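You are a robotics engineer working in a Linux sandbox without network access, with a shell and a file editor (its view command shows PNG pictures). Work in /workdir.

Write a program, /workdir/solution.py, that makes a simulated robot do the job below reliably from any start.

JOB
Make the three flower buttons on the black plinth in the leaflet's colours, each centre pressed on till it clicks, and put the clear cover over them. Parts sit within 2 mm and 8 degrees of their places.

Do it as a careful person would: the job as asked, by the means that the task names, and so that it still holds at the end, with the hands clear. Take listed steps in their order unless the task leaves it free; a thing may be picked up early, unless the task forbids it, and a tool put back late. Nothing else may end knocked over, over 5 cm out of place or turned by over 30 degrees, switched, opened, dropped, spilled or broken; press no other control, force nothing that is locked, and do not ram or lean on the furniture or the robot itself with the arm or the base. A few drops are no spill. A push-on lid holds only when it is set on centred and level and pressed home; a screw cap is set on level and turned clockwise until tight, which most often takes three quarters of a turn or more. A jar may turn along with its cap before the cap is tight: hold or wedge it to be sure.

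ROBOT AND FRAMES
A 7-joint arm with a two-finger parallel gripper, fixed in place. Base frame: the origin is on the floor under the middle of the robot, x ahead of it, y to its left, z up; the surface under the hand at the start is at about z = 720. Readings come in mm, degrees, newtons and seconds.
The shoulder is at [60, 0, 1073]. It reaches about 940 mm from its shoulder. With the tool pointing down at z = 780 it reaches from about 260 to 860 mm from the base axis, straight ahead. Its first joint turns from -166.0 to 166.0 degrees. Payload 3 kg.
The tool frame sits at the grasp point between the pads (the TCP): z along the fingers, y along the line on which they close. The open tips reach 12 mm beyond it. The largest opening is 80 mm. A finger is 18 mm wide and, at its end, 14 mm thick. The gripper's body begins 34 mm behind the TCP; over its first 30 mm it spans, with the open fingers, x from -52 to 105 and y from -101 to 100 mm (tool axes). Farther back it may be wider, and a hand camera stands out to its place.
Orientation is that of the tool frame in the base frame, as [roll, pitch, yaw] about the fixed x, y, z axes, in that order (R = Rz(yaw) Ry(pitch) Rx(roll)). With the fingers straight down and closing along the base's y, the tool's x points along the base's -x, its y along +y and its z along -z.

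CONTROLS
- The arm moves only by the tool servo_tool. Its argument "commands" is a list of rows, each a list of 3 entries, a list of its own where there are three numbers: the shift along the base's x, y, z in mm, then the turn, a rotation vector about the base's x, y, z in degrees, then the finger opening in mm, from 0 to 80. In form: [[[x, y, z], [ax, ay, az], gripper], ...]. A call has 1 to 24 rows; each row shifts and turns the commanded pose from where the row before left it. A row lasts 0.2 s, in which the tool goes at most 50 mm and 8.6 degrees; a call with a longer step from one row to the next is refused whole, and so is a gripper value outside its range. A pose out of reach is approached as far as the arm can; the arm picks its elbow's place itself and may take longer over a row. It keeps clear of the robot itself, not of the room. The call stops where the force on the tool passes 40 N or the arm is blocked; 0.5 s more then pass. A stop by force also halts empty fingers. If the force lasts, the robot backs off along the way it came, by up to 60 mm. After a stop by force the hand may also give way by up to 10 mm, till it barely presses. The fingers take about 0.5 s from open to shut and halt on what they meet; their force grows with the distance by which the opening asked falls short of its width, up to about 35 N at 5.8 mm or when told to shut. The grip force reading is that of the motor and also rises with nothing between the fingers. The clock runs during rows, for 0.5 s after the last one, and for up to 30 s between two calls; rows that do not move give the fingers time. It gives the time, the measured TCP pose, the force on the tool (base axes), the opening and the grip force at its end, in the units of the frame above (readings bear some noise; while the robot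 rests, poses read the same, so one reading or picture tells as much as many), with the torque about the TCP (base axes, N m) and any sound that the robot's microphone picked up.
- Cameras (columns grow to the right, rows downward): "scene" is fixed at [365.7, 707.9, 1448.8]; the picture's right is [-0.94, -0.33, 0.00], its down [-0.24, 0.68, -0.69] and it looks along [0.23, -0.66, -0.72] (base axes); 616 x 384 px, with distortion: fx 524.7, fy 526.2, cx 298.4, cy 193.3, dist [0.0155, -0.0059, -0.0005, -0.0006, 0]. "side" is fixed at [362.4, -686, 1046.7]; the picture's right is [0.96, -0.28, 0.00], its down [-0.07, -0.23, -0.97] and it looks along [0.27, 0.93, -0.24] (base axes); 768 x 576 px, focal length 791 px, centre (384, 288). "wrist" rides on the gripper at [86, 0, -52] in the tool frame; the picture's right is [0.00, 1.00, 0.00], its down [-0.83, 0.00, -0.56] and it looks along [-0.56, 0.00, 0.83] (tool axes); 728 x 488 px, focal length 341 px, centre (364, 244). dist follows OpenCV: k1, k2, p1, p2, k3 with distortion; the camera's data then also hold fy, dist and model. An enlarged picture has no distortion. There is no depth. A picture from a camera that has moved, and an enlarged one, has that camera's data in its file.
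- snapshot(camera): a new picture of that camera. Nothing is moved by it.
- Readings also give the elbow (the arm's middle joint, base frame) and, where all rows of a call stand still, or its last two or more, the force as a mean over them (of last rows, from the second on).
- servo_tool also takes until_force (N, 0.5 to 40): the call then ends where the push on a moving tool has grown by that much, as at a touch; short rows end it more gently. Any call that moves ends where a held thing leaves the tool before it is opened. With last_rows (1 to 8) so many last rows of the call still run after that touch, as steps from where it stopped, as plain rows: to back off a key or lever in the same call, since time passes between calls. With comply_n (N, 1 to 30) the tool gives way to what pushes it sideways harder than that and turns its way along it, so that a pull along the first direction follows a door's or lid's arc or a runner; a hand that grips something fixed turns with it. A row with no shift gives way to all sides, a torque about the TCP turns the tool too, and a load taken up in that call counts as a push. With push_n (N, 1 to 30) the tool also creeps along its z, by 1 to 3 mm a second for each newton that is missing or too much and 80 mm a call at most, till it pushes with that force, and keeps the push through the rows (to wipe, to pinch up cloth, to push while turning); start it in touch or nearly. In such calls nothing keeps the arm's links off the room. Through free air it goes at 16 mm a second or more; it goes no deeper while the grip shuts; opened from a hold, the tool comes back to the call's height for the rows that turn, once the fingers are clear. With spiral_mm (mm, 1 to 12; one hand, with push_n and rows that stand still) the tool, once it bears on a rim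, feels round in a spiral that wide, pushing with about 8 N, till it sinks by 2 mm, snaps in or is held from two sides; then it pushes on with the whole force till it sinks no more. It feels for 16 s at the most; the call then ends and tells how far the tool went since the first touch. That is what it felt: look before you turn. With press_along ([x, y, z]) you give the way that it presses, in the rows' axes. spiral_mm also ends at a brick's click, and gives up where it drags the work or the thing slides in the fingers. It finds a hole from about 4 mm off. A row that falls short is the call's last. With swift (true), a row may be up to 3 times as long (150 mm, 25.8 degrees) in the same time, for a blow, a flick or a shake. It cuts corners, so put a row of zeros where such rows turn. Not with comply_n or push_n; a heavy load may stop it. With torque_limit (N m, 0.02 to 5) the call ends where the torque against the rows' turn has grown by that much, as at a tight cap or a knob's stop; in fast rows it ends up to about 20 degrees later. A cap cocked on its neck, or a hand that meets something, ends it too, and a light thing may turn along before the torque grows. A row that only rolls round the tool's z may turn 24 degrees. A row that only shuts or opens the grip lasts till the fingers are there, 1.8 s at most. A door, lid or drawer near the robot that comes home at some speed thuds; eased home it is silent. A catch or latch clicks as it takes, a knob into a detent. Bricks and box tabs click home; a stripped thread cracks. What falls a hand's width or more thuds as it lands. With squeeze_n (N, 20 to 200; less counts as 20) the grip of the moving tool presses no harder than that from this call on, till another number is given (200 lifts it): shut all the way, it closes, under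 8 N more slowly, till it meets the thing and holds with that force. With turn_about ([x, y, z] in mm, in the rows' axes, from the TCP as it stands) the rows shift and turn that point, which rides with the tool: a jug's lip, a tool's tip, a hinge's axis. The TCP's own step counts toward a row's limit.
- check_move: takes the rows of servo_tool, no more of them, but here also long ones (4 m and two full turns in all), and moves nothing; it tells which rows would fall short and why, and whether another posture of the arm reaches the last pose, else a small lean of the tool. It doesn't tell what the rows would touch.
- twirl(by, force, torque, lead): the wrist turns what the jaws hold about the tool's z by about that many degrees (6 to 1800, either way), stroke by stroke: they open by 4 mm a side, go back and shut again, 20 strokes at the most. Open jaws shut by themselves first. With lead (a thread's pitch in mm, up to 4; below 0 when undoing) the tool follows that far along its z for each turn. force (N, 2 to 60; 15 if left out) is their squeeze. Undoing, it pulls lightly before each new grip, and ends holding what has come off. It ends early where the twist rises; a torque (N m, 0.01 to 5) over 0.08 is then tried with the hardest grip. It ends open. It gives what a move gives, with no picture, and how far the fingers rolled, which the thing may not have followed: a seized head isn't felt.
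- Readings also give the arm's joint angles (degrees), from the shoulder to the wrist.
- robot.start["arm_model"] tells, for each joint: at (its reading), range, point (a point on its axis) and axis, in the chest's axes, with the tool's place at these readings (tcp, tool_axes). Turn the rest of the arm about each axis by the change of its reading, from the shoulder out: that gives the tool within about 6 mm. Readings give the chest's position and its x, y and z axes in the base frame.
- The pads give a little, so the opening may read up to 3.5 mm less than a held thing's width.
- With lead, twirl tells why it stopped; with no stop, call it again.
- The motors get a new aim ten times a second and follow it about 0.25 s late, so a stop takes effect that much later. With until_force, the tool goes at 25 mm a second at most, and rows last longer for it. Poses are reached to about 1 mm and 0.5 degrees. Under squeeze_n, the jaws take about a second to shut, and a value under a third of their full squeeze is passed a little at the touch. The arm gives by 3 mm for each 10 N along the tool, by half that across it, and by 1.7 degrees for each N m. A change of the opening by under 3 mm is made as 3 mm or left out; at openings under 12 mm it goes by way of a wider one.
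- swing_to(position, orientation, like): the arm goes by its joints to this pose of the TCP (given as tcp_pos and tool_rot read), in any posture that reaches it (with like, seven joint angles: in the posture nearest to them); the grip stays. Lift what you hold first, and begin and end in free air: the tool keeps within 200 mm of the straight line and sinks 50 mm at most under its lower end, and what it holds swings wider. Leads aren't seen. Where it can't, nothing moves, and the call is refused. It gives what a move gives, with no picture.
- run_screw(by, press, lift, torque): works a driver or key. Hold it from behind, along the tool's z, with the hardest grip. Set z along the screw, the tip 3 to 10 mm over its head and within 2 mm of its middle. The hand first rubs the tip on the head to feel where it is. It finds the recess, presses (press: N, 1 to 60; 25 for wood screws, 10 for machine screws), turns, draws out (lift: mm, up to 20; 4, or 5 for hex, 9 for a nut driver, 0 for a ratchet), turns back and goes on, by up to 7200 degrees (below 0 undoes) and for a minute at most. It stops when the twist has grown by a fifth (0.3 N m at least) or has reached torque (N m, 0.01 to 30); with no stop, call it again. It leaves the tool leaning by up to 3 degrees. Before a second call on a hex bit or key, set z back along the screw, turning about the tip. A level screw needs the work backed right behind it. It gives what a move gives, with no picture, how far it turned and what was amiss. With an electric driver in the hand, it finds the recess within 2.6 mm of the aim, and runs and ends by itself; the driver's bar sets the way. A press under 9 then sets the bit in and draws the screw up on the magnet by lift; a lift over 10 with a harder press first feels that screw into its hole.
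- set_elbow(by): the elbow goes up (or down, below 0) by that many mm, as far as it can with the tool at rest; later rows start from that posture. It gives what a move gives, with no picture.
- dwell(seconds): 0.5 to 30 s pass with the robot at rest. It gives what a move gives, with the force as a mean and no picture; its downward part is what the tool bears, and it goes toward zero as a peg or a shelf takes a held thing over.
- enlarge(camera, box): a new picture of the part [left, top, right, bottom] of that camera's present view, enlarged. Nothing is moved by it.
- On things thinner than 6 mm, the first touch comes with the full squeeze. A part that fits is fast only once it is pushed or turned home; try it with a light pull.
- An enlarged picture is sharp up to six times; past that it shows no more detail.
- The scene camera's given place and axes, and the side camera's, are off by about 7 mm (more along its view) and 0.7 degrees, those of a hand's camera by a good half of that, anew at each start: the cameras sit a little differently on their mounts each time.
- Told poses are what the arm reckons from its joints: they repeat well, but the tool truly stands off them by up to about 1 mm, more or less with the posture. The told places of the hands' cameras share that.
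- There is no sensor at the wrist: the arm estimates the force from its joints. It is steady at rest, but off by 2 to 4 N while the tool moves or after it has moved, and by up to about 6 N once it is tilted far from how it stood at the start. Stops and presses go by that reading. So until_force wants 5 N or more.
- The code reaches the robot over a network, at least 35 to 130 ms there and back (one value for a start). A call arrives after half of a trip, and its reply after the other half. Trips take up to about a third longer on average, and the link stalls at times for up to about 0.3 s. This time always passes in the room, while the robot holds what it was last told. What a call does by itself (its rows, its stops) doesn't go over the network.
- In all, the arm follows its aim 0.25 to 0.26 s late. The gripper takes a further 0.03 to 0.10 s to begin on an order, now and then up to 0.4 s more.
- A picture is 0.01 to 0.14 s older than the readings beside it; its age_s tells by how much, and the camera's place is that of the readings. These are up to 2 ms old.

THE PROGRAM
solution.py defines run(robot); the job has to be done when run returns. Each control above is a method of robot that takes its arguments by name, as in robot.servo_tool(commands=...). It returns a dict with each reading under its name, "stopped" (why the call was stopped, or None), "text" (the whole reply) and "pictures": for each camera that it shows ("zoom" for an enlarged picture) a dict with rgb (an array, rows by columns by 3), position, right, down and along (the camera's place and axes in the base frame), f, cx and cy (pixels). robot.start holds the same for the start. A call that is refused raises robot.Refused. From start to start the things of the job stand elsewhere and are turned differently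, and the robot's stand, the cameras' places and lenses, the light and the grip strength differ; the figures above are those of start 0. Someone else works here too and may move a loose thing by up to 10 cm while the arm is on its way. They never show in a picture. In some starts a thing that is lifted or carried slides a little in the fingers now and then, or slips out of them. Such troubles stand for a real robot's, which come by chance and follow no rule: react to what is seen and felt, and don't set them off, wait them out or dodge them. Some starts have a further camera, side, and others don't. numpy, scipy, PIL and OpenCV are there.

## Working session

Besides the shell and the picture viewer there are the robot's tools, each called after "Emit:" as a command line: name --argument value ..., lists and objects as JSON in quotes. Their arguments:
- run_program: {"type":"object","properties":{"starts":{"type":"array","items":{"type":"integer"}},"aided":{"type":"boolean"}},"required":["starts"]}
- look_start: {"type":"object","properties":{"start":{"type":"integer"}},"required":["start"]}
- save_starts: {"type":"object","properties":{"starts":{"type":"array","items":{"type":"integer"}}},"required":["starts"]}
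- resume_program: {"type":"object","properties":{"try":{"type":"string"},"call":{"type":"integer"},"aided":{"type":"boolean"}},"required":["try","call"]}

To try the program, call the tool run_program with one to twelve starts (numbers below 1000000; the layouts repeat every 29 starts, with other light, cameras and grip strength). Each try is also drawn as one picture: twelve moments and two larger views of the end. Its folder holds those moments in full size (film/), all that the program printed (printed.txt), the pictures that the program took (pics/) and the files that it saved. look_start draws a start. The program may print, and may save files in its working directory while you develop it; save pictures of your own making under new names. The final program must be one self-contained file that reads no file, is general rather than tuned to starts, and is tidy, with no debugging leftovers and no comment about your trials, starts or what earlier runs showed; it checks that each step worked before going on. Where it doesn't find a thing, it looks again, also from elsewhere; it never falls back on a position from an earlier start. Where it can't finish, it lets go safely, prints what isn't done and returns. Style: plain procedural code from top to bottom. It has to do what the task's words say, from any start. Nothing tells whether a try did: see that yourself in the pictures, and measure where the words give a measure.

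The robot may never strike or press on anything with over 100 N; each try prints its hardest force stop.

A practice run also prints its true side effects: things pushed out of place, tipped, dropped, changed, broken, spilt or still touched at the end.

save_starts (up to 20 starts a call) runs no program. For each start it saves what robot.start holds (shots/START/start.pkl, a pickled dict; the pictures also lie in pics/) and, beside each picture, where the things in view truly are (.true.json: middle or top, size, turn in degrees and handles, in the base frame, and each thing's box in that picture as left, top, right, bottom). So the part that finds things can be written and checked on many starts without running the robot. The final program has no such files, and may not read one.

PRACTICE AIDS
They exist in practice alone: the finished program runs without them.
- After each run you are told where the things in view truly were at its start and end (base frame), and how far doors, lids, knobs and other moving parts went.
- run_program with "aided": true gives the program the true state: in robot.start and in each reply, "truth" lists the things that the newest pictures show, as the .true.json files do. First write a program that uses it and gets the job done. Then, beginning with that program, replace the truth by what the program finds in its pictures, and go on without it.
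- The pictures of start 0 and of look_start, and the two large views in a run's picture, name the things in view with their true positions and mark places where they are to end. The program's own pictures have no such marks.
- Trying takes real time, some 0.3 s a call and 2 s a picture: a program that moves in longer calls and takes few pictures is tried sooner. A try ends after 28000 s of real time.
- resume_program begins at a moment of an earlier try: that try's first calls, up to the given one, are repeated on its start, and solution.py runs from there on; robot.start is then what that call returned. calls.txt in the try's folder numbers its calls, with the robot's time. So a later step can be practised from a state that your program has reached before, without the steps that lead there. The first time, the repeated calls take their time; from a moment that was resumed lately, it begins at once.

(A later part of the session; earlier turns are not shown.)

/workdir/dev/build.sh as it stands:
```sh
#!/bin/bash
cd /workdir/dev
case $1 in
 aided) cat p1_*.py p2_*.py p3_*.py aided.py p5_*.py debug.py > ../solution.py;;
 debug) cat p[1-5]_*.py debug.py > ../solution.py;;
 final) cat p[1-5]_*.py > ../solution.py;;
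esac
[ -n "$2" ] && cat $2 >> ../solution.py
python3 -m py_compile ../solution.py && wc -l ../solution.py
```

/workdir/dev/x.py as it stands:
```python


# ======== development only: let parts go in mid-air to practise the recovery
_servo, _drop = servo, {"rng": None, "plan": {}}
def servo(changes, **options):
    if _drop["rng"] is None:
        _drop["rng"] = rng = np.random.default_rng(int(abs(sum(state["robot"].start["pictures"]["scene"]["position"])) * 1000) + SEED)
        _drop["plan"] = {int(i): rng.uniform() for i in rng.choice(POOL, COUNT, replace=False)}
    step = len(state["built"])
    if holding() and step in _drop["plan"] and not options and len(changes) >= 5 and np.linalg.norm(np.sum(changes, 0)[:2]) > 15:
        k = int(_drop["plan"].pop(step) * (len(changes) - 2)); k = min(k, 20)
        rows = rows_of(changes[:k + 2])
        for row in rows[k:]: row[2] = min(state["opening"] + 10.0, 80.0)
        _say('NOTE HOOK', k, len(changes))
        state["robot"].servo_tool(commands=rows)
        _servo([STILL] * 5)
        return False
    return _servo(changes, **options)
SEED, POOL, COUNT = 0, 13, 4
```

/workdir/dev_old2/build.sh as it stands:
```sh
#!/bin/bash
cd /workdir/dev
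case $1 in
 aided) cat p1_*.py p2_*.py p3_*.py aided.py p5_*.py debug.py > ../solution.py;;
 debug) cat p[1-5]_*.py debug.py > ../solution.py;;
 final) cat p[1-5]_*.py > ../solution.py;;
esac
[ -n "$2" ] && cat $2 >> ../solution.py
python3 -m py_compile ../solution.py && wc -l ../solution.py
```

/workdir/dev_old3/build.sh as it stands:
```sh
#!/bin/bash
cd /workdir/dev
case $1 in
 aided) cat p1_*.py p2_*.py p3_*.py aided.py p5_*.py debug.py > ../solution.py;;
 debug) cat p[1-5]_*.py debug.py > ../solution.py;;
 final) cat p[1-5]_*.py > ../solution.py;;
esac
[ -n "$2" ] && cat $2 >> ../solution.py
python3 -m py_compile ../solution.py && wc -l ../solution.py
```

```bash
cd /workdir/dev && ./build.sh debug x.py && cat p5_job.py
```

```text
1902 ../solution.py
# ---------------------------------------------------------------- looking closely

LEAST_AGREEMENT = {"back": 0.55, "large": 0.5, "small": 0.5, "centre": 0.3, "cover": 0.45, "seats": 0.33}
LEAST_SHADING = {"large": 0.016, "small": 0.007}
OTHER_SIDES = (0.0, 60.0, -50.0, 120.0)


def guesses_for(kind, pose):
    """The ways in which a thing at about this pose may rest."""
    place = shift(*pose[:3, 3])
    if kind in PETALS:
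        return [place @ turn(z=yaw) for yaw in range(0, 72, 6)]
    if kind == "back":
        return [place] + [place @ turn(z=way) @ turn(y=TIPPED) for way in range(0, 360, 20)]
    return [place, place @ shift(z=10.0) @ turn(x=180.0)] if kind == "centre" else [pose @ turn(z=yaw) for yaw in range(-3, 4)]


def looks_right(views, thing, pose):
    """Whether each view shows the thing's outline at about this pose, and its colour."""
    kind = thing["kind"]
    scores = [best_fit([view], kind, [pose], 1.0, ONE_VIEW)[0] for view in views]
    return min(scores, default=0.0) > LEAST_AGREEMENT[kind] and colour_of(views, kind, pose) == thing["colour"]


def inspect(thing):
    """Look at the thing from above and fit it there: the views, or none if it is not in its place."""
    kind, pose = thing["kind"], thing["pose"]
    turned = OTHER_SIDES[misses_at(kind, pose) % len(OTHER_SIDES)]
    travel(viewpoint(pose[:3, 3], 130.0 if kind == "cover" else 85.0, 50.0, turned), 80.0)
    views = look_at(kind, pose, 16.0)
    pose = best_fit(views, kind, guesses_for(kind, pose), 12.0 if kind == "centre" else 7.0, RESTING)[1]
    slack = (3.0, 3.0, 1.0, 8.0, 8.0, 8.0) if tilt_of(pose) > 10.0 else RESTING
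    pose = fit(views, kind, pose, slack, (0.8, 0.5, 0.4))
    if not looks_right(views, thing, pose):
        return []
    thing.update(pose=pose, slack=slack)
    return views


def views_round(place, size, height, ahead):
    """Views of a square about the place, from three sides."""
    views = []
    for turned in (-60.0, 40.0, 140.0):
        travel(viewpoint(place, height, ahead, turned), 80.0)
        views += look(box_points(place - [size, size, 12.0], place + [size, size, 12.0], 1000.0), 0.0)
    return views


def face_down(views, thing, pose):
    """Whether a fallen ring shows its flat underside in place of its rounded top. Each turning over lowers the bar."""
    kind = thing["kind"]
    shading = rim_shading(views, kind, pose) if kind in PETALS else None
    return shading is not None and shading < LEAST_SHADING[kind] * 0.7 ** state["turned"].count((kind, thing["colour"]))


def search(thing):
    """Look round the thing's last place for it, however it may lie: close views of it, or none."""
    kind, colour, place = thing["kind"], thing["colour"], np.r_[thing["pose"][:2, 3], TABLE + 22.0]
    size, heights, tried = abs(corners_of(kind)).max(), TABLE + np.arange(0.0, 50.0, 3.0) + 30.0 * (kind == "cover"), []
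    known = [other["pose"] for other in state["things"] if other["kind"] == kind and other is not thing and not other["fallen"]]
    for _, rough, _ in fallen_poses(views_round(place, 90.0 + size, 170.0 + size, -25.0), kind, colour, place, 90.0, heights, 6):
        if len(tried) < 3 and all(apart(rough, other) > 12.0 for other in tried + known * (kind not in PETALS)):
            tried.append(rough)
            views = views_round(rough[:3, 3], size + 14.0, 65.0 + size, 20.0)
            for _, pose, slack in fallen_poses(views, kind, colour, rough[:3, 3], 14.0, rough[2, 3] + np.arange(-12.0, 12.1, 1.0), 2)[:1]:
                if looks_right(views, thing, pose):
                    thing.update(pose=pose @ turn(x=180.0 * face_down(views, thing, pose)), slack=slack, fallen=True)
                    return views
    return []


def locate(kind, colour):
    """Find a loose part of this kind, surveying the table anew where need be: the thing and close views of it."""
    corners = [state["middle"] + [x, y, 0] for x in (-90, 90) for y in (-90, 90)]
    rim = [state["middle"] + 260.0 * direction(angle) for angle in range(0, 360, 40)]
    for attempt in range(4):
        thing = next((thing for thing in state["things"] if (thing["kind"], thing["colour"]) == (kind, colour)), None)
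        if thing:
            views = [] if thing["fallen"] else inspect(thing)
            views = views or (search(thing) if thing["fallen"] or attempt else [])
            if views:
                return thing, views
            state["misses"].append((kind, thing["pose"]))
        survey()
    for place in corners + [place for place in rim if 330.0 < np.hypot(*place[:2]) < 930.0]:
        thing = {"kind": kind, "colour": colour, "pose": shift(*place), "fallen": True}
        views = search(thing)
        if views:
            state["things"].insert(0, thing)
            return thing, views
    return None, []


def check_plinth():
    """Make sure of the plinth's place and, by its label and the parts on it, of which way round it stands."""
    for _ in range(5):
        if state["plinth checked"]:
            return True
        pose, views = state["plinth"], []
        for side in (-1, 1):
            spot = apply(pose, [0, side * 105.0, 0])
            travel(viewpoint(spot, 100.0, 86.0, bearing(-side * pose[:3, 1]) - bearing(spot)), 80.0)
            views += look_at("plinth", pose, 10.0)
        pose = best_fit(views, "plinth", guesses_for("plinth", pose) + guesses_for("plinth", pose @ turn(z=180.0)), 6.0, RESTING)[1]
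        sureness = label_side(views, pose) + agreement(views, "seats", pose) - agreement(views, "seats", pose @ turn(z=180.0))
        pose = pose @ turn(z=180.0 * (sureness < 0))
        if abs(sureness) > 0.04 and min((agreement([view], "seats", pose) for view in views), default=0.0) > LEAST_AGREEMENT["seats"]:
            state.update({"plinth": pose, "plinth checked": True})
        else:
            state["misses"].append(("plinth", state["plinth"]))
            survey()
    return state["plinth checked"]


def see_plinth():
    """Look at the plinth, which is easily pushed, from where the hand is: its pose, or None after a new survey if it is gone."""
    views = look_at("plinth", state["plinth"], 4.0)
    guesses = [state["plinth"] @ turn(z=yaw) for yaw in (-3.0, -1.5, 0.0, 1.5, 3.0)]
    pose = best_fit(views, "plinth", guesses, 5.0, (2.0, 2.0, 0.4, 0.1, 0.1, 1.0))[1]
    if agreement(views, "seats", pose) < LEAST_AGREEMENT["seats"]:
        state["plinth checked"] = False
        survey()
        return None
    state["plinth"] = nudged(state["plinth"], difference(state["plinth"], pose) * [1, 1, 0, 0, 0, 1])
    return pose


# ---------------------------------------------------------------- picking up

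# Per kind: the width between the pads, how much wider they come in, and the fingertips' level in the part's frame.
GRIPS = {"back": (7.0, 8.0, 1.3), "large": (39.7, 10.0, -3.5), "small": (28.3, 10.0, -2.6),
         "centre": (15.0, 7.0, 1.0), "cover": (57.0, 13.0, -10.0)}
HOVER = 32.0


def lowest_tip(tool, width):
    return apply(tool, [(x, y * width / 2, TIP) for x in (-9.0, 9.0) for y in (-1, 1)])[:, 2].min()


def pitched(heading, pitch, place=(0.0, 0.0, 0.0)):
    """A tool pose that leans about the line on which the fingers close; above 0 the hand camera goes up."""
    return tool_pose(place, heading, pitch * direction(heading + 90.0))


def grasp_pose(thing, heading, pitch, aside):
    """The tool with its pads about the part's axis and its lowest fingertip at the proper level; the angles are in the part's frame."""
    kind = thing["kind"]
    width, _, level = GRIPS[kind]
    # With a leaning tool, the low centre is only reached by the pads' lower corner.
    aside += {"cover": 12.0, "centre": np.sign(pitch) * np.clip(0.14 * (abs(pitch) - 12.0), 0.0, 3.0)}.get(kind, 0.0)
    local = pitched(heading, pitch) @ shift(aside, 0, -8.0)
    if kind in PETALS:
        offset, radius = PETALS[kind]
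        level -= 3.0 * np.sin(np.radians(abs(pitch)))
        local = local @ shift(y=np.sign(np.cos(np.radians(5 * bearing(local[:3, 1])))) * (offset + radius - width / 2))
    return thing["pose"] @ shift(z=level - lowest_tip(local, width)) @ local


def clutter_cost(tool, opening, thing):
    """A cost for low parts of the hand over anything but bare table."""
    cost, weights = 0.0, (30.0, 30.0) if thing["fallen"] else (8.0, 12.0 * (thing["kind"] in ("back", "centre")))
    for points, weight in zip((BODY_POINTS, finger_points(opening)), weights):
        points = apply(tool, points)
        low = np.clip((TABLE + 36.0 - points[:, 2]) / 15.0, 0.0, 1.0) * (np.hypot(*(points - thing["pose"][:3, 3])[:, :2].T) > 18.0)
        over = low * on_map(state["clutter"], points)
        cost += weight * (0.5 * over.max() + over.sum() / (low.sum() + 1.0))
    return cost


def best_option(options, opening):
    """Of options (cost, tool pose, thing, plan) the plan that, all told, suits the hand best; None if it reaches none."""
    ranked = []
    for cost, tool, thing, plan in options:
        heading = tool_angles(tool)[0]
        blocked = sum(apart(tool, other) < 25.0 and abs(wrapped(heading - tool_angles(other)[0], 180.0)) < 20.0 for other in state["blocked"])
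        ranked.append((cost + awkwardness(tool) + 8.0 * blocked, tool, thing, plan))
    least, best = np.inf, None
    for cost, tool, thing, plan in sorted(ranked, key=lambda option: option[0]):
        if cost < least and leaflet_gap(tool) > 5.0:
            gap = clearance(tool, opening, thing["pose"])
            cost += 2.0 * max(5.0 - gap, 0.0) + 30.0 * (gap < 0.5) + clutter_cost(tool, opening, thing)
            if cost < least and (tilt_of(tool) < 32.0 or reachable(*poses_between(state["tool"], tool, 150.0, 40.0))):
                least, best = cost, plan
    return best


def plan_grasp(thing):
    """The best heading, pitch and shift aside to take the thing with, or None."""
    kind, options = thing["kind"], []
    headings = (0.0, 180.0) if kind == "cover" else np.arange(18.0, 360.0, 36.0) if kind in PETALS else np.arange(0.0, 360.0, 7.5)
    pitches = (0.0,) if kind == "cover" else np.arange(-35.0, 36.0, 5.0)
    for plan in product(headings, pitches, (0.0, -4.0, 4.0) if thing["fallen"] and kind not in PETALS else (0.0,)):
        tool = grasp_pose(thing, *plan)
        options.append((abs(plan[1]) / 3.0 + abs(plan[2]) + 15.0 * abs(tool[2, 1]), tool, thing, plan))
    return best_option(options, sum(GRIPS[kind][:2]))


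def draw_nearer(thing):
    """Slide the cover toward the robot with the fingertips on its top, till the hand has room to take it."""
    pose = thing["pose"]
    inward = -np.sign(pose[:3, 1] @ pose[:3, 3]) * unit(pose[:3, 1] * [1, 1, 0])
    distance = 8.0 + next((d for d in range(5, 80, 5) if plan_grasp({**thing, "pose": shift(*d * inward) @ pose})), 80.0)
    options = []
    for heading, sign in ((bearing(-inward), -1.0), (bearing(inward), 1.0)):
        for pitch in np.arange(0.0, 26.0, 5.0):
            tool = pitched(heading, sign * pitch)
            tool = shift(*pose[:3, 3] - [0, 0, lowest_tip(tool, 80.0)] - apply(tool, [0, 0, TIP]) * [1, 1, 0]) @ tool
            options.append((awkwardness(tool) + pitch / 5.0 + 2.0 * max(10.0 - clearance(tool, 80.0, pose), 0.0), tool))
    cost, tool = min(options, key=lambda option: option[0])
    if np.isfinite(cost) and travel(shift(z=HOVER) @ tool, 80.0):
        if agreement(look_at("cover", pose), "cover", pose) > 0.15 and move(shift(z=5.0) @ tool, step=10.0) and lower(shift(z=-5.0) @ tool, 1.0) > 1.0:
            move(shift(*distance * inward) @ state["tool"], step=3.0, push_n=8.0, press_along=[0.0, 0.0, -1.0])
            thing["pose"] = shift(*distance * inward) @ pose
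        rise(HOVER)


def let_go():
    state["load"] = NO_LOAD
    set_grip(state["width"] + 7.0)


def grasp(thing, views, aim, width):
    """Shut the fingers on the thing, in the tool pose that aim gives for it: its pose in the tool frame, or None."""
    kind, closing = thing["kind"], aim(thing)[:3, 1]
    above = shift(*HOVER * unit([0, 0, 1.0] - closing[2] * closing))
    if not travel(above @ aim(thing), width + GRIPS[kind][1]):
        state["blocked"].append(aim(thing))
        return None
    close_views = look_at(kind, thing["pose"])
    score, pose = best_fit(close_views, kind, [thing["pose"]], 2.0, np.minimum(thing["slack"], 1.0))
    if score < 0.6 * LEAST_AGREEMENT[kind]:
        return None
    thing["pose"] = fit(views[-2:] + close_views, kind, pose, thing["slack"], (0.8, 0.5, 0.4), thing["pose"])
    tool, state["width"] = aim(thing), width
    settle(above @ tool, 0.5)
    # A ring that lies flat is taken with the fingertips on what it lies on.
    if lower(tool, 5.0) > (-GRIPS[kind][2] - 0.3 if kind in PETALS else 1.5):
        state["blocked"].append(tool)
        thing["cramped"] = thing["fallen"] and kind != "cover" and thing["pose"][2, 3] < TABLE + PLINTH_TOP
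        move(above @ tool, step=15.0)
        return None
    set_grip(0.0)
    if not width - 4.0 < state["opening"] < width + 3.5:
        thing["fallen"] = True
        let_go()
        move(above @ tool, step=15.0)
        return None
    held = inverse(tool) @ thing["pose"]
    held[0:3:2, 3] = (inverse(state["tool"]) @ thing["pose"])[0:3:2, 3]
    state["load"] = apply(held, corners_of(kind))
    state["things"] = [other for other in state["things"] if other is not thing]
    return held


def pick(thing, views, floor=-np.inf):
    """Take hold of the part as it is to be set, with the fingertips over a floor: its pose in the tool frame, or None."""
    plan, width = plan_grasp(thing), GRIPS[thing["kind"]][0]

    def aim(thing):
        tool = grasp_pose(thing, *plan)
        return shift(z=max(floor - lowest_tip(tool, width), 0.0)) @ tool

    if plan is None and thing["kind"] == "cover":
        draw_nearer(thing)
    return plan and grasp(thing, views, aim, width)


def leave(thing, pose):
    """Open the hand and go up, and remember that the part lies somehow near this pose, or near where it was lost."""
    thing.update(pose=pose if holding() else shift(*state["dropped"]), fallen=True)
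    state["things"].insert(0, thing)
    let_go()
    rise(HOVER, 10.0)


def set_down(thing, held, pose):
    """Put the held part down in this pose."""
    tool = pose @ inverse(held)
    if holding() and travel(shift(z=20.0) @ tool):
        lower(tool)
    leave(thing, pose)


# ---------------------------------------------------------------- freeing a fallen part and turning it over

# At the last pitch the hand camera keeps the part off the table. Only a ring, which has to pass the upright, is let go so.
PITCHES = (0.0, 14.0, -11.0, 28.0, -22.0, 42.0, -33.0, 53.0, -52.0)


def crowding(spot, radius):
    """A cost for anything but bare table within the radius of a spot."""
    room = min(distance_to([[*spot[:2], TABLE + 10.0]], *obstacle) for obstacle in obstacles())
    return max(radius - room, 0.0) / 5.0 + 30.0 * round_about(state["clutter"], shift(*spot), 0.0, 0.3 * radius, 0.6 * radius).mean()


def drag_clear(thing):
    """Slide a part that lies too near to other things into the open, with the shut fingertips on its top."""
    points, options = apply(thing["pose"], corners_of(thing["kind"])), []
    top = points[points[:, 2] > points[:, 2].max() - 1.5].mean(0)
    for way in direction(np.arange(0.0, 360.0, 15.0)):
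        cost = sum(crowding(thing["pose"][:3, 3] + distance * way, 30.0) for distance in (10.0, 25.0, 40.0, 55.0))
        for heading, ahead in product(range(0, 360, 15), (0.0, 5.0)):
            tool = tool_pose(top + [0, 0, TIP] + ahead * way, heading)
            options.append((cost + ahead / 2 + 0.1 * max(40.0 - spare_reach(shift(*45.0 * way) @ tool), 0.0), tool, thing, (tool, way)))
    tool, way = best_option(options, 0.0) or (None, None)
    if tool is not None and travel(shift(z=HOVER) @ tool, 0.0):
        if -4.5 < lower(shift(z=-6.0) @ tool, 3.0) - 6.0 < 2.5:
            move(shift(*45.0 * way) @ state["tool"], step=3.0, push_n=6.0, press_along=[0.0, 0.0, -1.0])
        else:
            state["blocked"].append(tool)
        rise(HOVER)


def span_of(thing, heading):
    """The part's width for fingers with this heading, and the middle between the two places where they meet it."""
    kind = thing["kind"]
    profile = CENTRE_PROFILE if kind == "centre" else DISC_PROFILE + SHANK_PROFILE + POST_PROFILE
    points = apply(thing["pose"], ring_outline(np.array([0, 0, 1000.0]), kind)[:, :3] if kind in PETALS else revolved(profile))
    across = points @ direction(heading + 90.0)
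    return np.ptp(across), (points[across < across.min() + 0.2].mean(0) + points[across > across.max() - 0.2].mean(0)) / 2


def rim_grasp_pose(thing, heading, pitch):
    """The tool with its pads' lower corner across the part's rim and the fingertips just over what it lies on."""
    (width, middle), floor = span_of(thing, heading), apply(thing["pose"], corners_of(thing["kind"]))[:, 2].min()
    inset = min(middle[2] - floor + 0.5, 6.0)
    tool = pitched(heading, pitch, middle) @ shift((9.0 - inset) * np.clip(pitch / 40.0, -1.0, 1.0), 0, inset - TIP)
    return shift(z=max(min(floor + 1.5, middle[2] - 2.0) - lowest_tip(tool, width), 0.0)) @ tool


def turn_over(thing, views):
    """Take a part that lies the wrong way up, and put it on bare table turned as far toward upright as the hand can lean."""
    kind, axis, options = thing["kind"], thing["pose"][:3, 2], []
    first = bearing(thing["pose"][:3, 0] if abs(axis[2]) > 0.96 else axis)
    for plan in product(first + np.arange(0.0, 360.0, 36.0 if kind in PETALS else 18.0), PITCHES[:-1]):
        tool = rim_grasp_pose(thing, *plan)
        upward = [(pitched(plan[0], pitch) @ inverse(tool))[2, :3] @ axis for pitch in (PITCHES if kind in PETALS else PITCHES[:-1])]
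        slants = np.degrees(np.arccos(np.minimum(upward, 0.75 if kind in PETALS else 0.96)))
        options.append((slants.min() / (1.5 if kind in PETALS else 4.0), tool, thing, (plan, PITCHES[np.argmin(slants)])))
    plan, pitch = best_option(options, span_of(thing, first)[0] + GRIPS[kind][1]) or (None, None)
    held = plan and grasp(thing, views, lambda thing: rim_grasp_pose(thing, *plan), span_of(thing, plan[0])[0])
    if held is None:
        return
    state["turned"].append((kind, thing["colour"]))
    rise(12.0, 4.0)
    options, hand = [], np.vstack([BODY_POINTS, finger_points(state["width"]), state["load"]])
    for x, y in product(np.arange(-150.0, 151.0, 50.0), repeat=2):
        spot = state["middle"] + [x, y, 0]
        crowded = crowding(spot, 70.0)
        for heading in range(0, 360, 30):
            tool = pitched(heading, pitch, spot)
            tool = shift(z=TABLE + 1.0 - apply(tool, hand)[:, 2].min()) @ tool
            cost = crowded + apart(tool, state["tool"]) / 100.0 + max(60.0 - spare_reach(tool), 0.0) / 10.0
            options.append((cost, tool, {**thing, "pose": tool @ held}, tool @ held))
    pose = best_option(options, state["width"] + 7.0)
    set_down(thing, held, thing["pose"] if pose is None else pose)


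# ---------------------------------------------------------------- setting the parts

# Per kind: how far over its seat it first meets its guide, and the height over the plinth that the fingertips keep there.
ENTRY = {"back": 7.0, "large": 11.0, "small": 8.0, "centre": 5.0, "cover": 6.0}
FLOOR = {"back": 2.7, "large": 0.7, "small": 5.7, "centre": 8.7, "cover": 0.0}
IN_HAND = {"back": (1.5, 0.5, 1.5, 1.0, 6.0, 1.0), "large": (2.0, 0.5, 2.0, 2.0, 5.0, 2.0), "small": (2.0, 0.5, 2.0, 2.0, 5.0, 2.0),
           "centre": (1.0, 0.3, 0.5, 0.3, 0.5, 0.3), "cover": (2.0, 0.3, 1.0, 0.2, 2.0, 0.2)}


def plan_seat(kind, held, seat):
    """Of the turns in which the part is rightly seated, the one that suits the hand best."""
    costs = {}
    for yaw in range(0, 360, {"large": 72, "small": 72, "cover": 180}.get(kind, 10)):
        goal = proper_pose(kind, seat) @ turn(z=yaw)
        tool = goal @ inverse(held)
        costs[yaw] = awkwardness(tool) + 2.0 * max(6.0 - clearance(tool, GRIPS[kind][0] + 7.0, goal), 0.0)
    return min(costs, key=costs.get)


def see_held(kind, held):
    """Look at the part in the fingers, where it may have slid or swung: its pose in the tool frame, or None if unseen."""
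    views = [from_tool(view) for view in look_at(kind, state["tool"] @ held, 10.0)]
    pitch = bearing(-held[2::-2, 2]) * (kind == "back")
    guesses = [nudged(held, [0, 0, sunk, 0, angle, 0]) for sunk in ((0.0,) if kind == "centre" else (0.0, 3.0, 6.0))
               for angle in {0.0, -pitch / 2, -pitch}]
    score, pose = best_fit(views, "bare centre" if kind == "centre" else kind, guesses, (6.0, 0.6), IN_HAND[kind])
    return pose if score > 0.33 else None


def see_seat(kind, seat):
    """Look at the plinth and at the seat's post: the part's proper pose, or None if the plinth is gone."""
    plinth = see_plinth()
    if plinth is None:
        return None
    goal = plinth @ on_plinth(kind, seat)
    if kind not in ("back", "cover"):
        post = plinth @ on_plinth("back", seat)
        score, post = best_fit(look(apply(post, [[0, 0, 8.0]]), 12.0), "post", [post], 2.0, (0.5, 0.5, 0.05, 0.1, 0.1, 0.1))
        if score > 0.45:
            goal[:2, 3] = post[:2, 3]
    return goal


def press_home(clicks):
    """Push the centre down till it has clicked and bears firmly: whether it clicked since the given count."""
    for _ in range(10):
        if state["force"][2] > (9.0 if state["clicks"] > clicks else 26.0) or not servo([np.array([0, 0, -1.5, 0, 0, 0])]):
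            break
    return state["clicks"] > clicks


def insert(kind, goal, held, feeling):
    """Lower the part onto its seat, feeling round for it if told to: whether it went on."""
    tool = goal @ inverse(held)
    above = shift(z=ENTRY[kind] + 3.0) @ tool
    bottom = tool[2, 3] + max(goal[2, 3] - SEATED[kind] + FLOOR[kind] - lowest_tip(tool, GRIPS[kind][0]), 0.0)
    near = 3.5 if kind in ("back", "centre") else 2.5
    if not move(above, step=10.0):
        return False
    settle(above, 0.25)
    short = lower(at_height(tool, bottom)) if holding() else np.inf
    if short > near and holding():
        short = lower(at_height(state["tool"], bottom), 1.0, 12.0)
    if short > max(near, ENTRY[kind] - 3.0) and feeling and holding():
        servo([STILL] * 3, push_n=8.0, spiral_mm=3.0, press_along=[0.0, 0.0, -1.0])
        short = state["tool"][2, 3] - bottom
    return short < near and holding()


def turned_from(goal, pose):
    """By how much a ring is turned against its proper pose."""
    return wrapped(bearing(pose[:3, 0]) - bearing(goal[:3, 0]), 72.0)


def sits_right(kind, goal):
    """Look at the part that was set down: whether it lies in its place."""
    turns = range(-36, 36, 6) if kind in PETALS else [0]
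    score, pose = best_fit(look_at(kind, goal, 8.0), kind, [goal @ turn(z=yaw) for yaw in turns], 5.0, (1.0, 1.0, 0.3, 3.0, 3.0, 5.0))
    return score > LEAST_AGREEMENT[kind] and apart(goal, pose) < 4.0 and tilt_of(pose) < 6.0 and (kind not in PETALS or abs(turned_from(goal, pose)) < 5.0)


def place(thing, grasped, seat):
    """Lift the part, carry it to its seat and set it there: whether it sits right."""
    kind, held, clicks, tries, unseen = thing["kind"], grasped, state["clicks"], 0, 0
    rise(12.0, 4.0)
    for _ in range(8):
        if tries > 4 or unseen > 1 or not holding() or not check_plinth():
            break
        spin = turn(z=plan_seat(kind, held, seat))
        hover = shift(z=ENTRY[kind] + (30.0 if kind == "cover" else 20.0)) @ proper_pose(kind, seat) @ spin
        goal = see_seat(kind, seat) if holding() and travel(hover @ inverse(held)) else None
        seen = None if goal is None else see_held(kind, grasped)
        if seen is None:
            unseen += goal is not None
            continue
        held, state["load"] = seen, apply(seen, corners_of(kind))
        home = insert(kind, goal @ spin, held, tries > 1)
        if kind == "centre":
            home = (home or state["clicks"] > clicks) and press_home(clicks)
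        if home:
            let_go()
            rise(HOVER, 10.0, 2)
            if kind == "centre" or sits_right(kind, goal):
                return True
            state["things"].insert(0, {**thing, "pose": goal, "fallen": True})
            return False
        tries += 1
        rise(ENTRY[kind] + 10.0, 4.0)
    set_down(thing, held, thing["pose"])
    return False


def on_seat(thing, seat):
    """Whether the part lies on its guide, down at its seat."""
    goal, pose = proper_pose(thing["kind"], seat), thing["pose"]
    along = abs(pose[:3, 0] @ goal[:3, 0]) if thing["kind"] == "cover" else 1.0
    return apart(goal, pose) < 5.0 and abs(pose[2, 3] - goal[2, 3]) < 3.5 and pose[2, 2] > 0.99 and along > 0.995


def finish_on_seat(thing, views, seat):
    """Turn a ring on its post the right way, or press a centre home where it sits: whether the part now sits right."""
    kind = thing["kind"]
    goal = proper_pose(kind, seat)
    if kind != "centre" and (kind not in PETALS or abs(turned_from(goal, thing["pose"])) < 4.0):
        state["things"] = [other for other in state["things"] if other is not thing]
        return True
    held = pick(thing, views, state["plinth"][2, 3] + FLOOR[kind])
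    if held is None:
        return False
    pose = state["tool"] @ held
    if kind in PETALS:
        move(pose @ turn(z=-turned_from(goal, pose)) @ inverse(held))
    elif press_home(state["clicks"]):
        let_go()
        rise(HOVER, 10.0)
        return True
    leave(thing, pose)
    return False


# ---------------------------------------------------------------- the job

def begin(robot):
    """Take stock of the robot, learn how its hand camera sits and survey the table."""
    wrist, scene = (robot.start["pictures"][camera] for camera in ("wrist", "scene"))
    state.clear()
    state.update({"robot": robot, "clicks": 0, "grip": 80.0, "load": NO_LOAD, "mount": np.eye(4), "leaflet": None, "sweeps": 0,
                  "built": [], "things": [], "misses": [], "blocked": [], "turned": [], "came from": {}, "plinth checked": False})
    note(robot.start)
    state["camera"] = inverse(state["tool"]) @ told_pose(wrist)
    state["lens"] = {"f": wrist["f"], "middle": np.array([wrist["cx"], wrist["cy"]]), "size": wrist["rgb"].shape[1::-1]}
    along = np.array(scene["along"])
    state["middle"] = scene["position"] + along * (TABLE - scene["position"][2]) / along[2]
    state.update({"corner": np.round(state["middle"][:2]) - MAP // 2, "plinth": shift(*state["middle"] + [0, 0, PLINTH_TOP])})
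    unwind(sweep_poses()[0])
    survey(calibrate())


def add_part(kind, colour, seat):
    """Do one step of the leaflet: whether it is done."""
    for _ in range(16):
        thing, views = locate(kind, colour) if check_plinth() else (None, [])
        if thing is None:
            return False
        state["came from"].setdefault((kind, seat), thing["pose"])
        if on_seat(thing, seat):
            if finish_on_seat(thing, views, seat):
                return True
        elif thing.pop("cramped", False):
            drag_clear(thing)
        elif kind != "cover" and thing["pose"][2, 2] < 0.5:
            turn_over(thing, views)
        else:
            held = pick(thing, views)
            if held is not None and place(thing, held, seat):
                return True
    return False


def uncover():
    """Take the cover off again and put it where it came from."""
    thing = {"kind": "cover", "colour": None, "pose": proper_pose("cover", 1), "fallen": False}
    state["built"].remove(("cover", 1))
    for _ in OTHER_SIDES:
        views = inspect(thing) or search(thing)
        held = pick(thing, views) if views else None
        if held is not None:
            rise(25.0, 4.0)
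            set_down(thing, held, state["came from"]["cover", 1])
            return


def flower_right(seat):
    """Look whether the seat's rings still lie as they should. The step of one that does not is to be done again."""
    travel(viewpoint(proper_pose("back", seat)[:3, 3], 85.0, 50.0), 80.0)
    plinth = see_plinth()
    for kind, colour, _ in [step for step in STEPS if step[0] in PETALS and step[2] == seat and plinth is not None]:
        if not sits_right(kind, plinth @ on_plinth(kind, seat)):
            state["built"].remove((kind, seat))
            state["things"].insert(0, {"kind": kind, "colour": colour, "pose": proper_pose(kind, seat), "fallen": True})
            return False
    return plinth is not None


def run(robot):
    begin(robot)
    for _ in range(len(STEPS) + 10):
        if not check_plinth():
            break
        kind, colour, seat = steps_left()[0]
        if not all(flower_right(other) for other in {"centre": [seat], "cover": range(len(SEATS))}.get(kind, [])):
            continue
        if not add_part(kind, colour, seat):
            break
        state["built"].append((kind, seat))
        if kind == "cover":
            if all(flower_right(other) for other in range(len(SEATS))) or not steps_left():
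                break
            uncover()
    travel(viewpoint(520.0 * direction(bearing(state["tool"][:3, 3])), TABLE + 220.0, 0.0), 80.0)
    for kind, colour, seat in steps_left():
        print("Not done:", "the cover" if kind == "cover" else f"button {seat + 1}: {kind}" + (f" {colour} ring" if colour else ""))
```

Emit:
run_program --starts '[56,57,44]' --aided true

```text
start 56: the program ran to its end; ended at 796 s after 506 calls; force stops 1, the hardest at 40 N; side effects: none; picture: runs/035_start56/film.png
truly, at the start (base frame, mm): sample plinth middle [558.0, 16.0, 733.0], turned 15.0 degrees; button back middle [522.0, -150.0, 730.0], turned -179.0 degrees; large orange petal ring middle [649.0, 307.0, 742.0], turned -120.0 degrees; small white petal ring middle [680.0, 209.0, 742.0], turned -89.0 degrees; button back middle [765.0, -159.0, 730.0], turned -172.0 degrees; large pink petal ring middle [715.0, 270.0, 742.0], turned -103.0 degrees; small yellow petal ring middle [550.0, 284.0, 742.0], turned -72.0 degrees; button back middle [538.0, -105.0, 730.0], turned -57.0 degrees; large green petal ring middle [585.0, 344.0, 742.0], turned -86.0 degrees; small red petal ring middle [616.0, 247.0, 742.0], turned -55.0 degrees; clear cover middle [760.0, 30.0, 737.0], turned -99.0 degrees; button centre middle [795.0, -180.0, 725.0], turned 84.0 degrees; button centre middle [484.0, -125.0, 725.0], turned 36.0 degrees; button centre middle [704.0, -177.0, 725.0], turned 41.0 degrees; peg board middle [633.0, 279.0, 733.0], turned -120.0 degrees; parts rail middle [665.0, -95.0, 729.0], turned 0.0 degrees
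truly, at the end (base frame, mm): sample plinth middle [558.0, 16.0, 733.0], turned 15.0 degrees; button back middle [612.0, 30.0, 751.0], turned -166.0 degrees; large orange petal ring middle [505.0, 0.0, 751.0], turned -128.0 degrees; small white petal ring middle [505.0, 0.0, 754.0], turned -92.0 degrees; button back middle [506.0, 1.0, 751.0], turned -157.0 degrees; large pink petal ring middle [557.0, 14.0, 751.0], turned -130.0 degrees; small yellow petal ring middle [558.0, 14.0, 754.0], turned -94.0 degrees; button back middle [558.0, 15.0, 751.0], turned -55.0 degrees; large green petal ring middle [611.0, 29.0, 751.0], turned -128.0 degrees; small red petal ring middle [612.0, 29.0, 754.0], turned -92.0 degrees; clear cover middle [558.0, 16.0, 757.0], turned -165.0 degrees; button centre middle [558.0, 15.0, 761.0], turned 93.0 degrees; button centre middle [612.0, 30.0, 761.0], turned 29.0 degrees; button centre middle [506.0, 1.0, 761.0], turned 63.0 degrees; parts rail middle [665.0, -95.0, 729.0], turned 0.0 degrees; peg board middle [633.0, 279.0, 733.0], turned -120.0 degrees

start 57: the program ran to its end; ended at 880 s after 527 calls; force stops 0; side effects: none; picture: runs/035_start57/film.png
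truly, at the start (base frame, mm): sample plinth middle [560.0, 115.0, 733.0], turned -75.0 degrees; button back middle [572.0, -99.0, 730.0], turned -50.0 degrees; large orange petal ring middle [603.0, 367.0, 742.0], turned -105.0 degrees; small white petal ring middle [657.0, 281.0, 742.0], turned -74.0 degrees; button back middle [699.0, 157.0, 730.0], turned -135.0 degrees; large pink petal ring middle [675.0, 348.0, 742.0], turned -88.0 degrees; small yellow petal ring middle [513.0, 320.0, 742.0], turned -57.0 degrees; button back middle [650.0, -105.0, 730.0], turned 101.0 degrees; large green petal ring middle [531.0, 387.0, 742.0], turned -71.0 degrees; small red petal ring middle [585.0, 300.0, 742.0], turned -40.0 degrees; clear cover middle [775.0, 88.0, 737.0], turned -98.0 degrees; button centre middle [654.0, 148.0, 725.0], turned -158.0 degrees; button centre middle [684.0, 59.0, 725.0], turned 42.0 degrees; button centre middle [442.0, -94.0, 725.0], turned 52.0 degrees; peg board middle [594.0, 336.0, 733.0], turned -105.0 degrees
truly, at the end (base frame, mm): sample plinth middle [560.0, 115.0, 733.0], turned -75.0 degrees; button back middle [545.0, 168.0, 751.0], turned -25.0 degrees; large orange petal ring middle [545.0, 166.0, 751.0], turned -75.0 degrees; small white petal ring middle [546.0, 168.0, 754.0], turned 34.0 degrees; button back middle [575.0, 62.0, 751.0], turned -134.0 degrees; large pink petal ring middle [560.0, 115.0, 751.0], turned -2.0 degrees; small yellow petal ring middle [560.0, 115.0, 754.0], turned 33.0 degrees; button back middle [559.0, 115.0, 751.0], turned -170.0 degrees; large green petal ring middle [574.0, 62.0, 751.0], turned -147.0 degrees; small red petal ring middle [575.0, 63.0, 754.0], turned 105.0 degrees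; clear cover middle [560.0, 115.0, 757.0], turned 106.0 degrees; button centre middle [575.0, 62.0, 761.0], turned -158.0 degrees; button centre middle [545.0, 168.0, 761.0], turned 50.0 degrees; button centre middle [559.0, 115.0, 761.0], turned 79.0 degrees; parts rail middle [691.0, -61.0, 729.0], turned 4.0 degrees; green sieve middle [580.0, -207.0, 734.0], turned -81.0 degrees

start 44: the program ran to its end; ended at 2231 s after 990 calls; force stops 0; side effects: none; picture: runs/035_start44/film.png
truly, at the start (base frame, mm): sample plinth middle [709.0, -8.0, 733.0], turned -93.0 degrees; button back middle [840.0, 18.0, 730.0], turned -171.0 degrees; large orange petal ring middle [734.0, 237.0, 742.0], turned -83.0 degrees; small white petal ring middle [818.0, 177.0, 742.0], turned -52.0 degrees; button back middle [809.0, -193.0, 730.0], turned -170.0 degrees; large pink petal ring middle [809.0, 246.0, 742.0], turned -66.0 degrees; small yellow petal ring middle [669.0, 159.0, 742.0], turned -35.0 degrees; button back middle [856.0, -102.0, 730.0], turned 114.0 degrees; large green petal ring middle [661.0, 228.0, 742.0], turned -49.0 degrees; small red petal ring middle [744.0, 169.0, 742.0], turned -18.0 degrees; clear cover middle [540.0, -29.0, 737.0], turned -77.0 degrees; button centre middle [466.0, -102.0, 725.0], turned -65.0 degrees; button centre middle [628.0, -194.0, 725.0], turned -65.0 degrees; button centre middle [549.0, -181.0, 725.0], turned -46.0 degrees; peg board middle [738.0, 205.0, 733.0], turned -83.0 degrees
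truly, at the end (base frame, mm): sample plinth middle [709.0, -8.0, 733.0], turned -93.0 degrees; button back middle [706.0, -7.0, 754.0], turned 55.0 degrees; large orange petal ring middle [714.0, 46.0, 751.0], turned -32.0 degrees; small white petal ring middle [714.0, 47.0, 754.0], turned 2.0 degrees; button back middle [713.0, 47.0, 751.0], turned -141.0 degrees; large pink petal ring middle [707.0, -7.0, 755.0], turned -24.0 degrees; small yellow petal ring middle [706.0, -6.0, 757.0], turned 13.0 degrees; button back middle [706.0, -63.0, 751.0], turned 121.0 degrees; large green petal ring middle [707.0, -62.0, 752.0], turned 67.0 degrees; small red petal ring middle [707.0, -63.0, 755.0], turned 30.0 degrees; clear cover middle [677.0, -13.0, 763.0], turned 64.0 degrees; button centre middle [713.0, 47.0, 761.0], turned -53.0 degrees; button centre middle [704.0, -6.0, 764.0], turned -103.0 degrees; button centre middle [706.0, -63.0, 761.0], turned -24.0 degrees; parts rail middle [715.0, -145.0, 729.0], turned 0.0 degrees; green sieve middle [630.0, -307.0, 734.0], turned -81.0 degrees
Not done: the cover
```

```bash
cd /workdir/dev; cat lg.sh; grep -n NOTE ../runs/035_start44/log.txt | cut -c1-220 | head -70
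```

```text
#!/bin/bash
# lg.sh run from to [width]
awk -v a=$2 -v b=$3 '{c=substr($1,2)+0} c>=a && c<=b' /workdir/runs/$1/log.txt | sed -e 's/  */ /g' -e 's/, / /g' -e "s/{'until_force': 6.0}/UF/" -e 's/: the force on the tool changed by as much as was asked.*//' -e 's/agree //' -e 's/servo /s/' | cut -c1-${4:-170}
56:[52 96s] NOTE HOOK 1 7
59:[54 99s] NOTE LOST [('back', None, 1)] [741.29  -1.31 790.8 ]
62:[56 102s] NOTE LEAVE back [741.29  -1.31 790.8 ] yaw 0.0 tilt 0.0 TRUE [([712.0, 47.0, 751.0], -139.0, 0)]
74:[69 139s] NOTE SEARCH+ back [793.47  15.33 730.23] yaw 5.3 tilt 37.6 TRUE [([793.0, 15.0, 730.0], -163.0, 38)]
138:[122 211s] NOTE HOOK 2 9
141:[124 214s] NOTE LOST [('large', 'orange', 0)] [719.85 111.76 786.92]
144:[126 217s] NOTE LEAVE large [719.85 111.76 786.92] yaw 0.0 tilt 0.0 TRUE [([709.0, 150.0, 733.0], -83.0, 0)]
157:[139 259s] NOTE SEARCH+ large [708.38 151.81 733.87] yaw 61.2 tilt 0.2 TRUE [([709.0, 150.0, 733.0], -83.0, 0)]
246:[213 361s] NOTE HOOK 5 12
249:[215 365s] NOTE LOST [('small', 'white', 0)] [734.74  76.86 784.69]
252:[217 368s] NOTE LEAVE small [734.74  76.86 784.69] yaw 0.0 tilt 0.0 TRUE [([760.0, 103.0, 721.0], -12.0, 0)]
265:[230 411s] NOTE SEARCH+ small [758.4  103.18 722.  ] yaw 59.8 tilt 0.1 TRUE [([760.0, 103.0, 721.0], -12.0, 0)]
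326:[281 480s] NOTE INSP-small
337:[297 522s] NOTE INSP-small
349:[310 564s] NOTE SEARCH+ small [720.27 172.19 733.91] yaw 11.1 tilt 0.1 TRUE [([722.0, 172.0, 733.0], 11.0, 0)]
520:[460 740s] NOTE HOOK 19 25
523:[462 746s] NOTE LOST [('cover', None, 1)] [703.08  -7.55 800.12]
526:[464 749s] NOTE LEAVE cover [703.08  -7.55 800.12] yaw 0.0 tilt 0.0 TRUE [([677.0, -13.0, 763.0], 64.0, 27)]
552:[491 838s] NOTE SEARCH- cover [703.08  -7.55 800.12] yaw 0.0 tilt 0.0 TRUE [([677.0, -13.0, 763.0], 64.0, 27)]
563:[506 880s] NOTE INSP-cover
588:[533 960s] NOTE SEARCH- cover [ 702. -138.  754.] yaw 1.5 tilt 0.0 TRUE [([677.0, -13.0, 763.0], 64.0, 27)]
601:[551 1012s] NOTE INSP-cover
626:[578 1090s] NOTE SEARCH- cover [650.   2. 754.] yaw 85.5 tilt 0.0 TRUE [([677.0, -13.0, 763.0], 64.0, 27)]
637:[593 1130s] NOTE INSP-cover
662:[620 1207s] NOTE SEARCH- cover [ 330. -421.  754.] yaw 90.0 tilt 0.0 TRUE [([677.0, -13.0, 763.0], 64.0, 27)]
695:[661 1323s] NOTE SEARCH- cover [628.7 -63.4 720. ] yaw 0.0 tilt 0.0 TRUE [([677.0, -13.0, 763.0], 64.0, 27)]
721:[689 1411s] NOTE SEARCH- cover [628.7 116.6 720. ] yaw 0.0 tilt 0.0 TRUE [([677.0, -13.0, 763.0], 64.0, 27)]
747:[717 1501s] NOTE SEARCH- cover [808.7 -63.4 720. ] yaw 0.0 tilt 0.0 TRUE [([677.0, -13.0, 763.0], 64.0, 27)]
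773:[745 1589s] NOTE SEARCH- cover [808.7 116.6 720. ] yaw 0.0 tilt 0.0 TRUE [([677.0, -13.0, 763.0], 64.0, 27)]
799:[773 1678s] NOTE SEARCH- cover [763.85 282.65 720.  ] yaw 0.0 tilt 0.0 TRUE [([677.0, -13.0, 763.0], 64.0, 27)]
825:[801 1767s] NOTE SEARCH- cover [588.7  251.77 720.  ] yaw 0.0 tilt 0.0 TRUE [([677.0, -13.0, 763.0], 64.0, 27)]
851:[829 1858s] NOTE SEARCH- cover [474.38 115.53 720.  ] yaw 0.0 tilt 0.0 TRUE [([677.0, -13.0, 763.0], 64.0, 27)]
877:[857 1952s] NOTE SEARCH- cover [474.38 -62.33 720.  ] yaw 0.0 tilt 0.0 TRUE [([677.0, -13.0, 763.0], 64.0, 27)]
903:[885 2041s] NOTE SEARCH- cover [ 588.7  -198.57  720.  ] yaw 0.0 tilt 0.0 TRUE [([677.0, -13.0, 763.0], 64.0, 27)]
929:[913 2131s] NOTE SEARCH- cover [ 763.85 -229.45  720.  ] yaw 0.0 tilt 0.0 TRUE [([677.0, -13.0, 763.0], 64.0, 27)]
955:[941 2220s] NOTE SEARCH- cover [ 917.87 -140.52  720.  ] yaw 0.0 tilt 0.0 TRUE [([677.0, -13.0, 763.0], 64.0, 27)]
```

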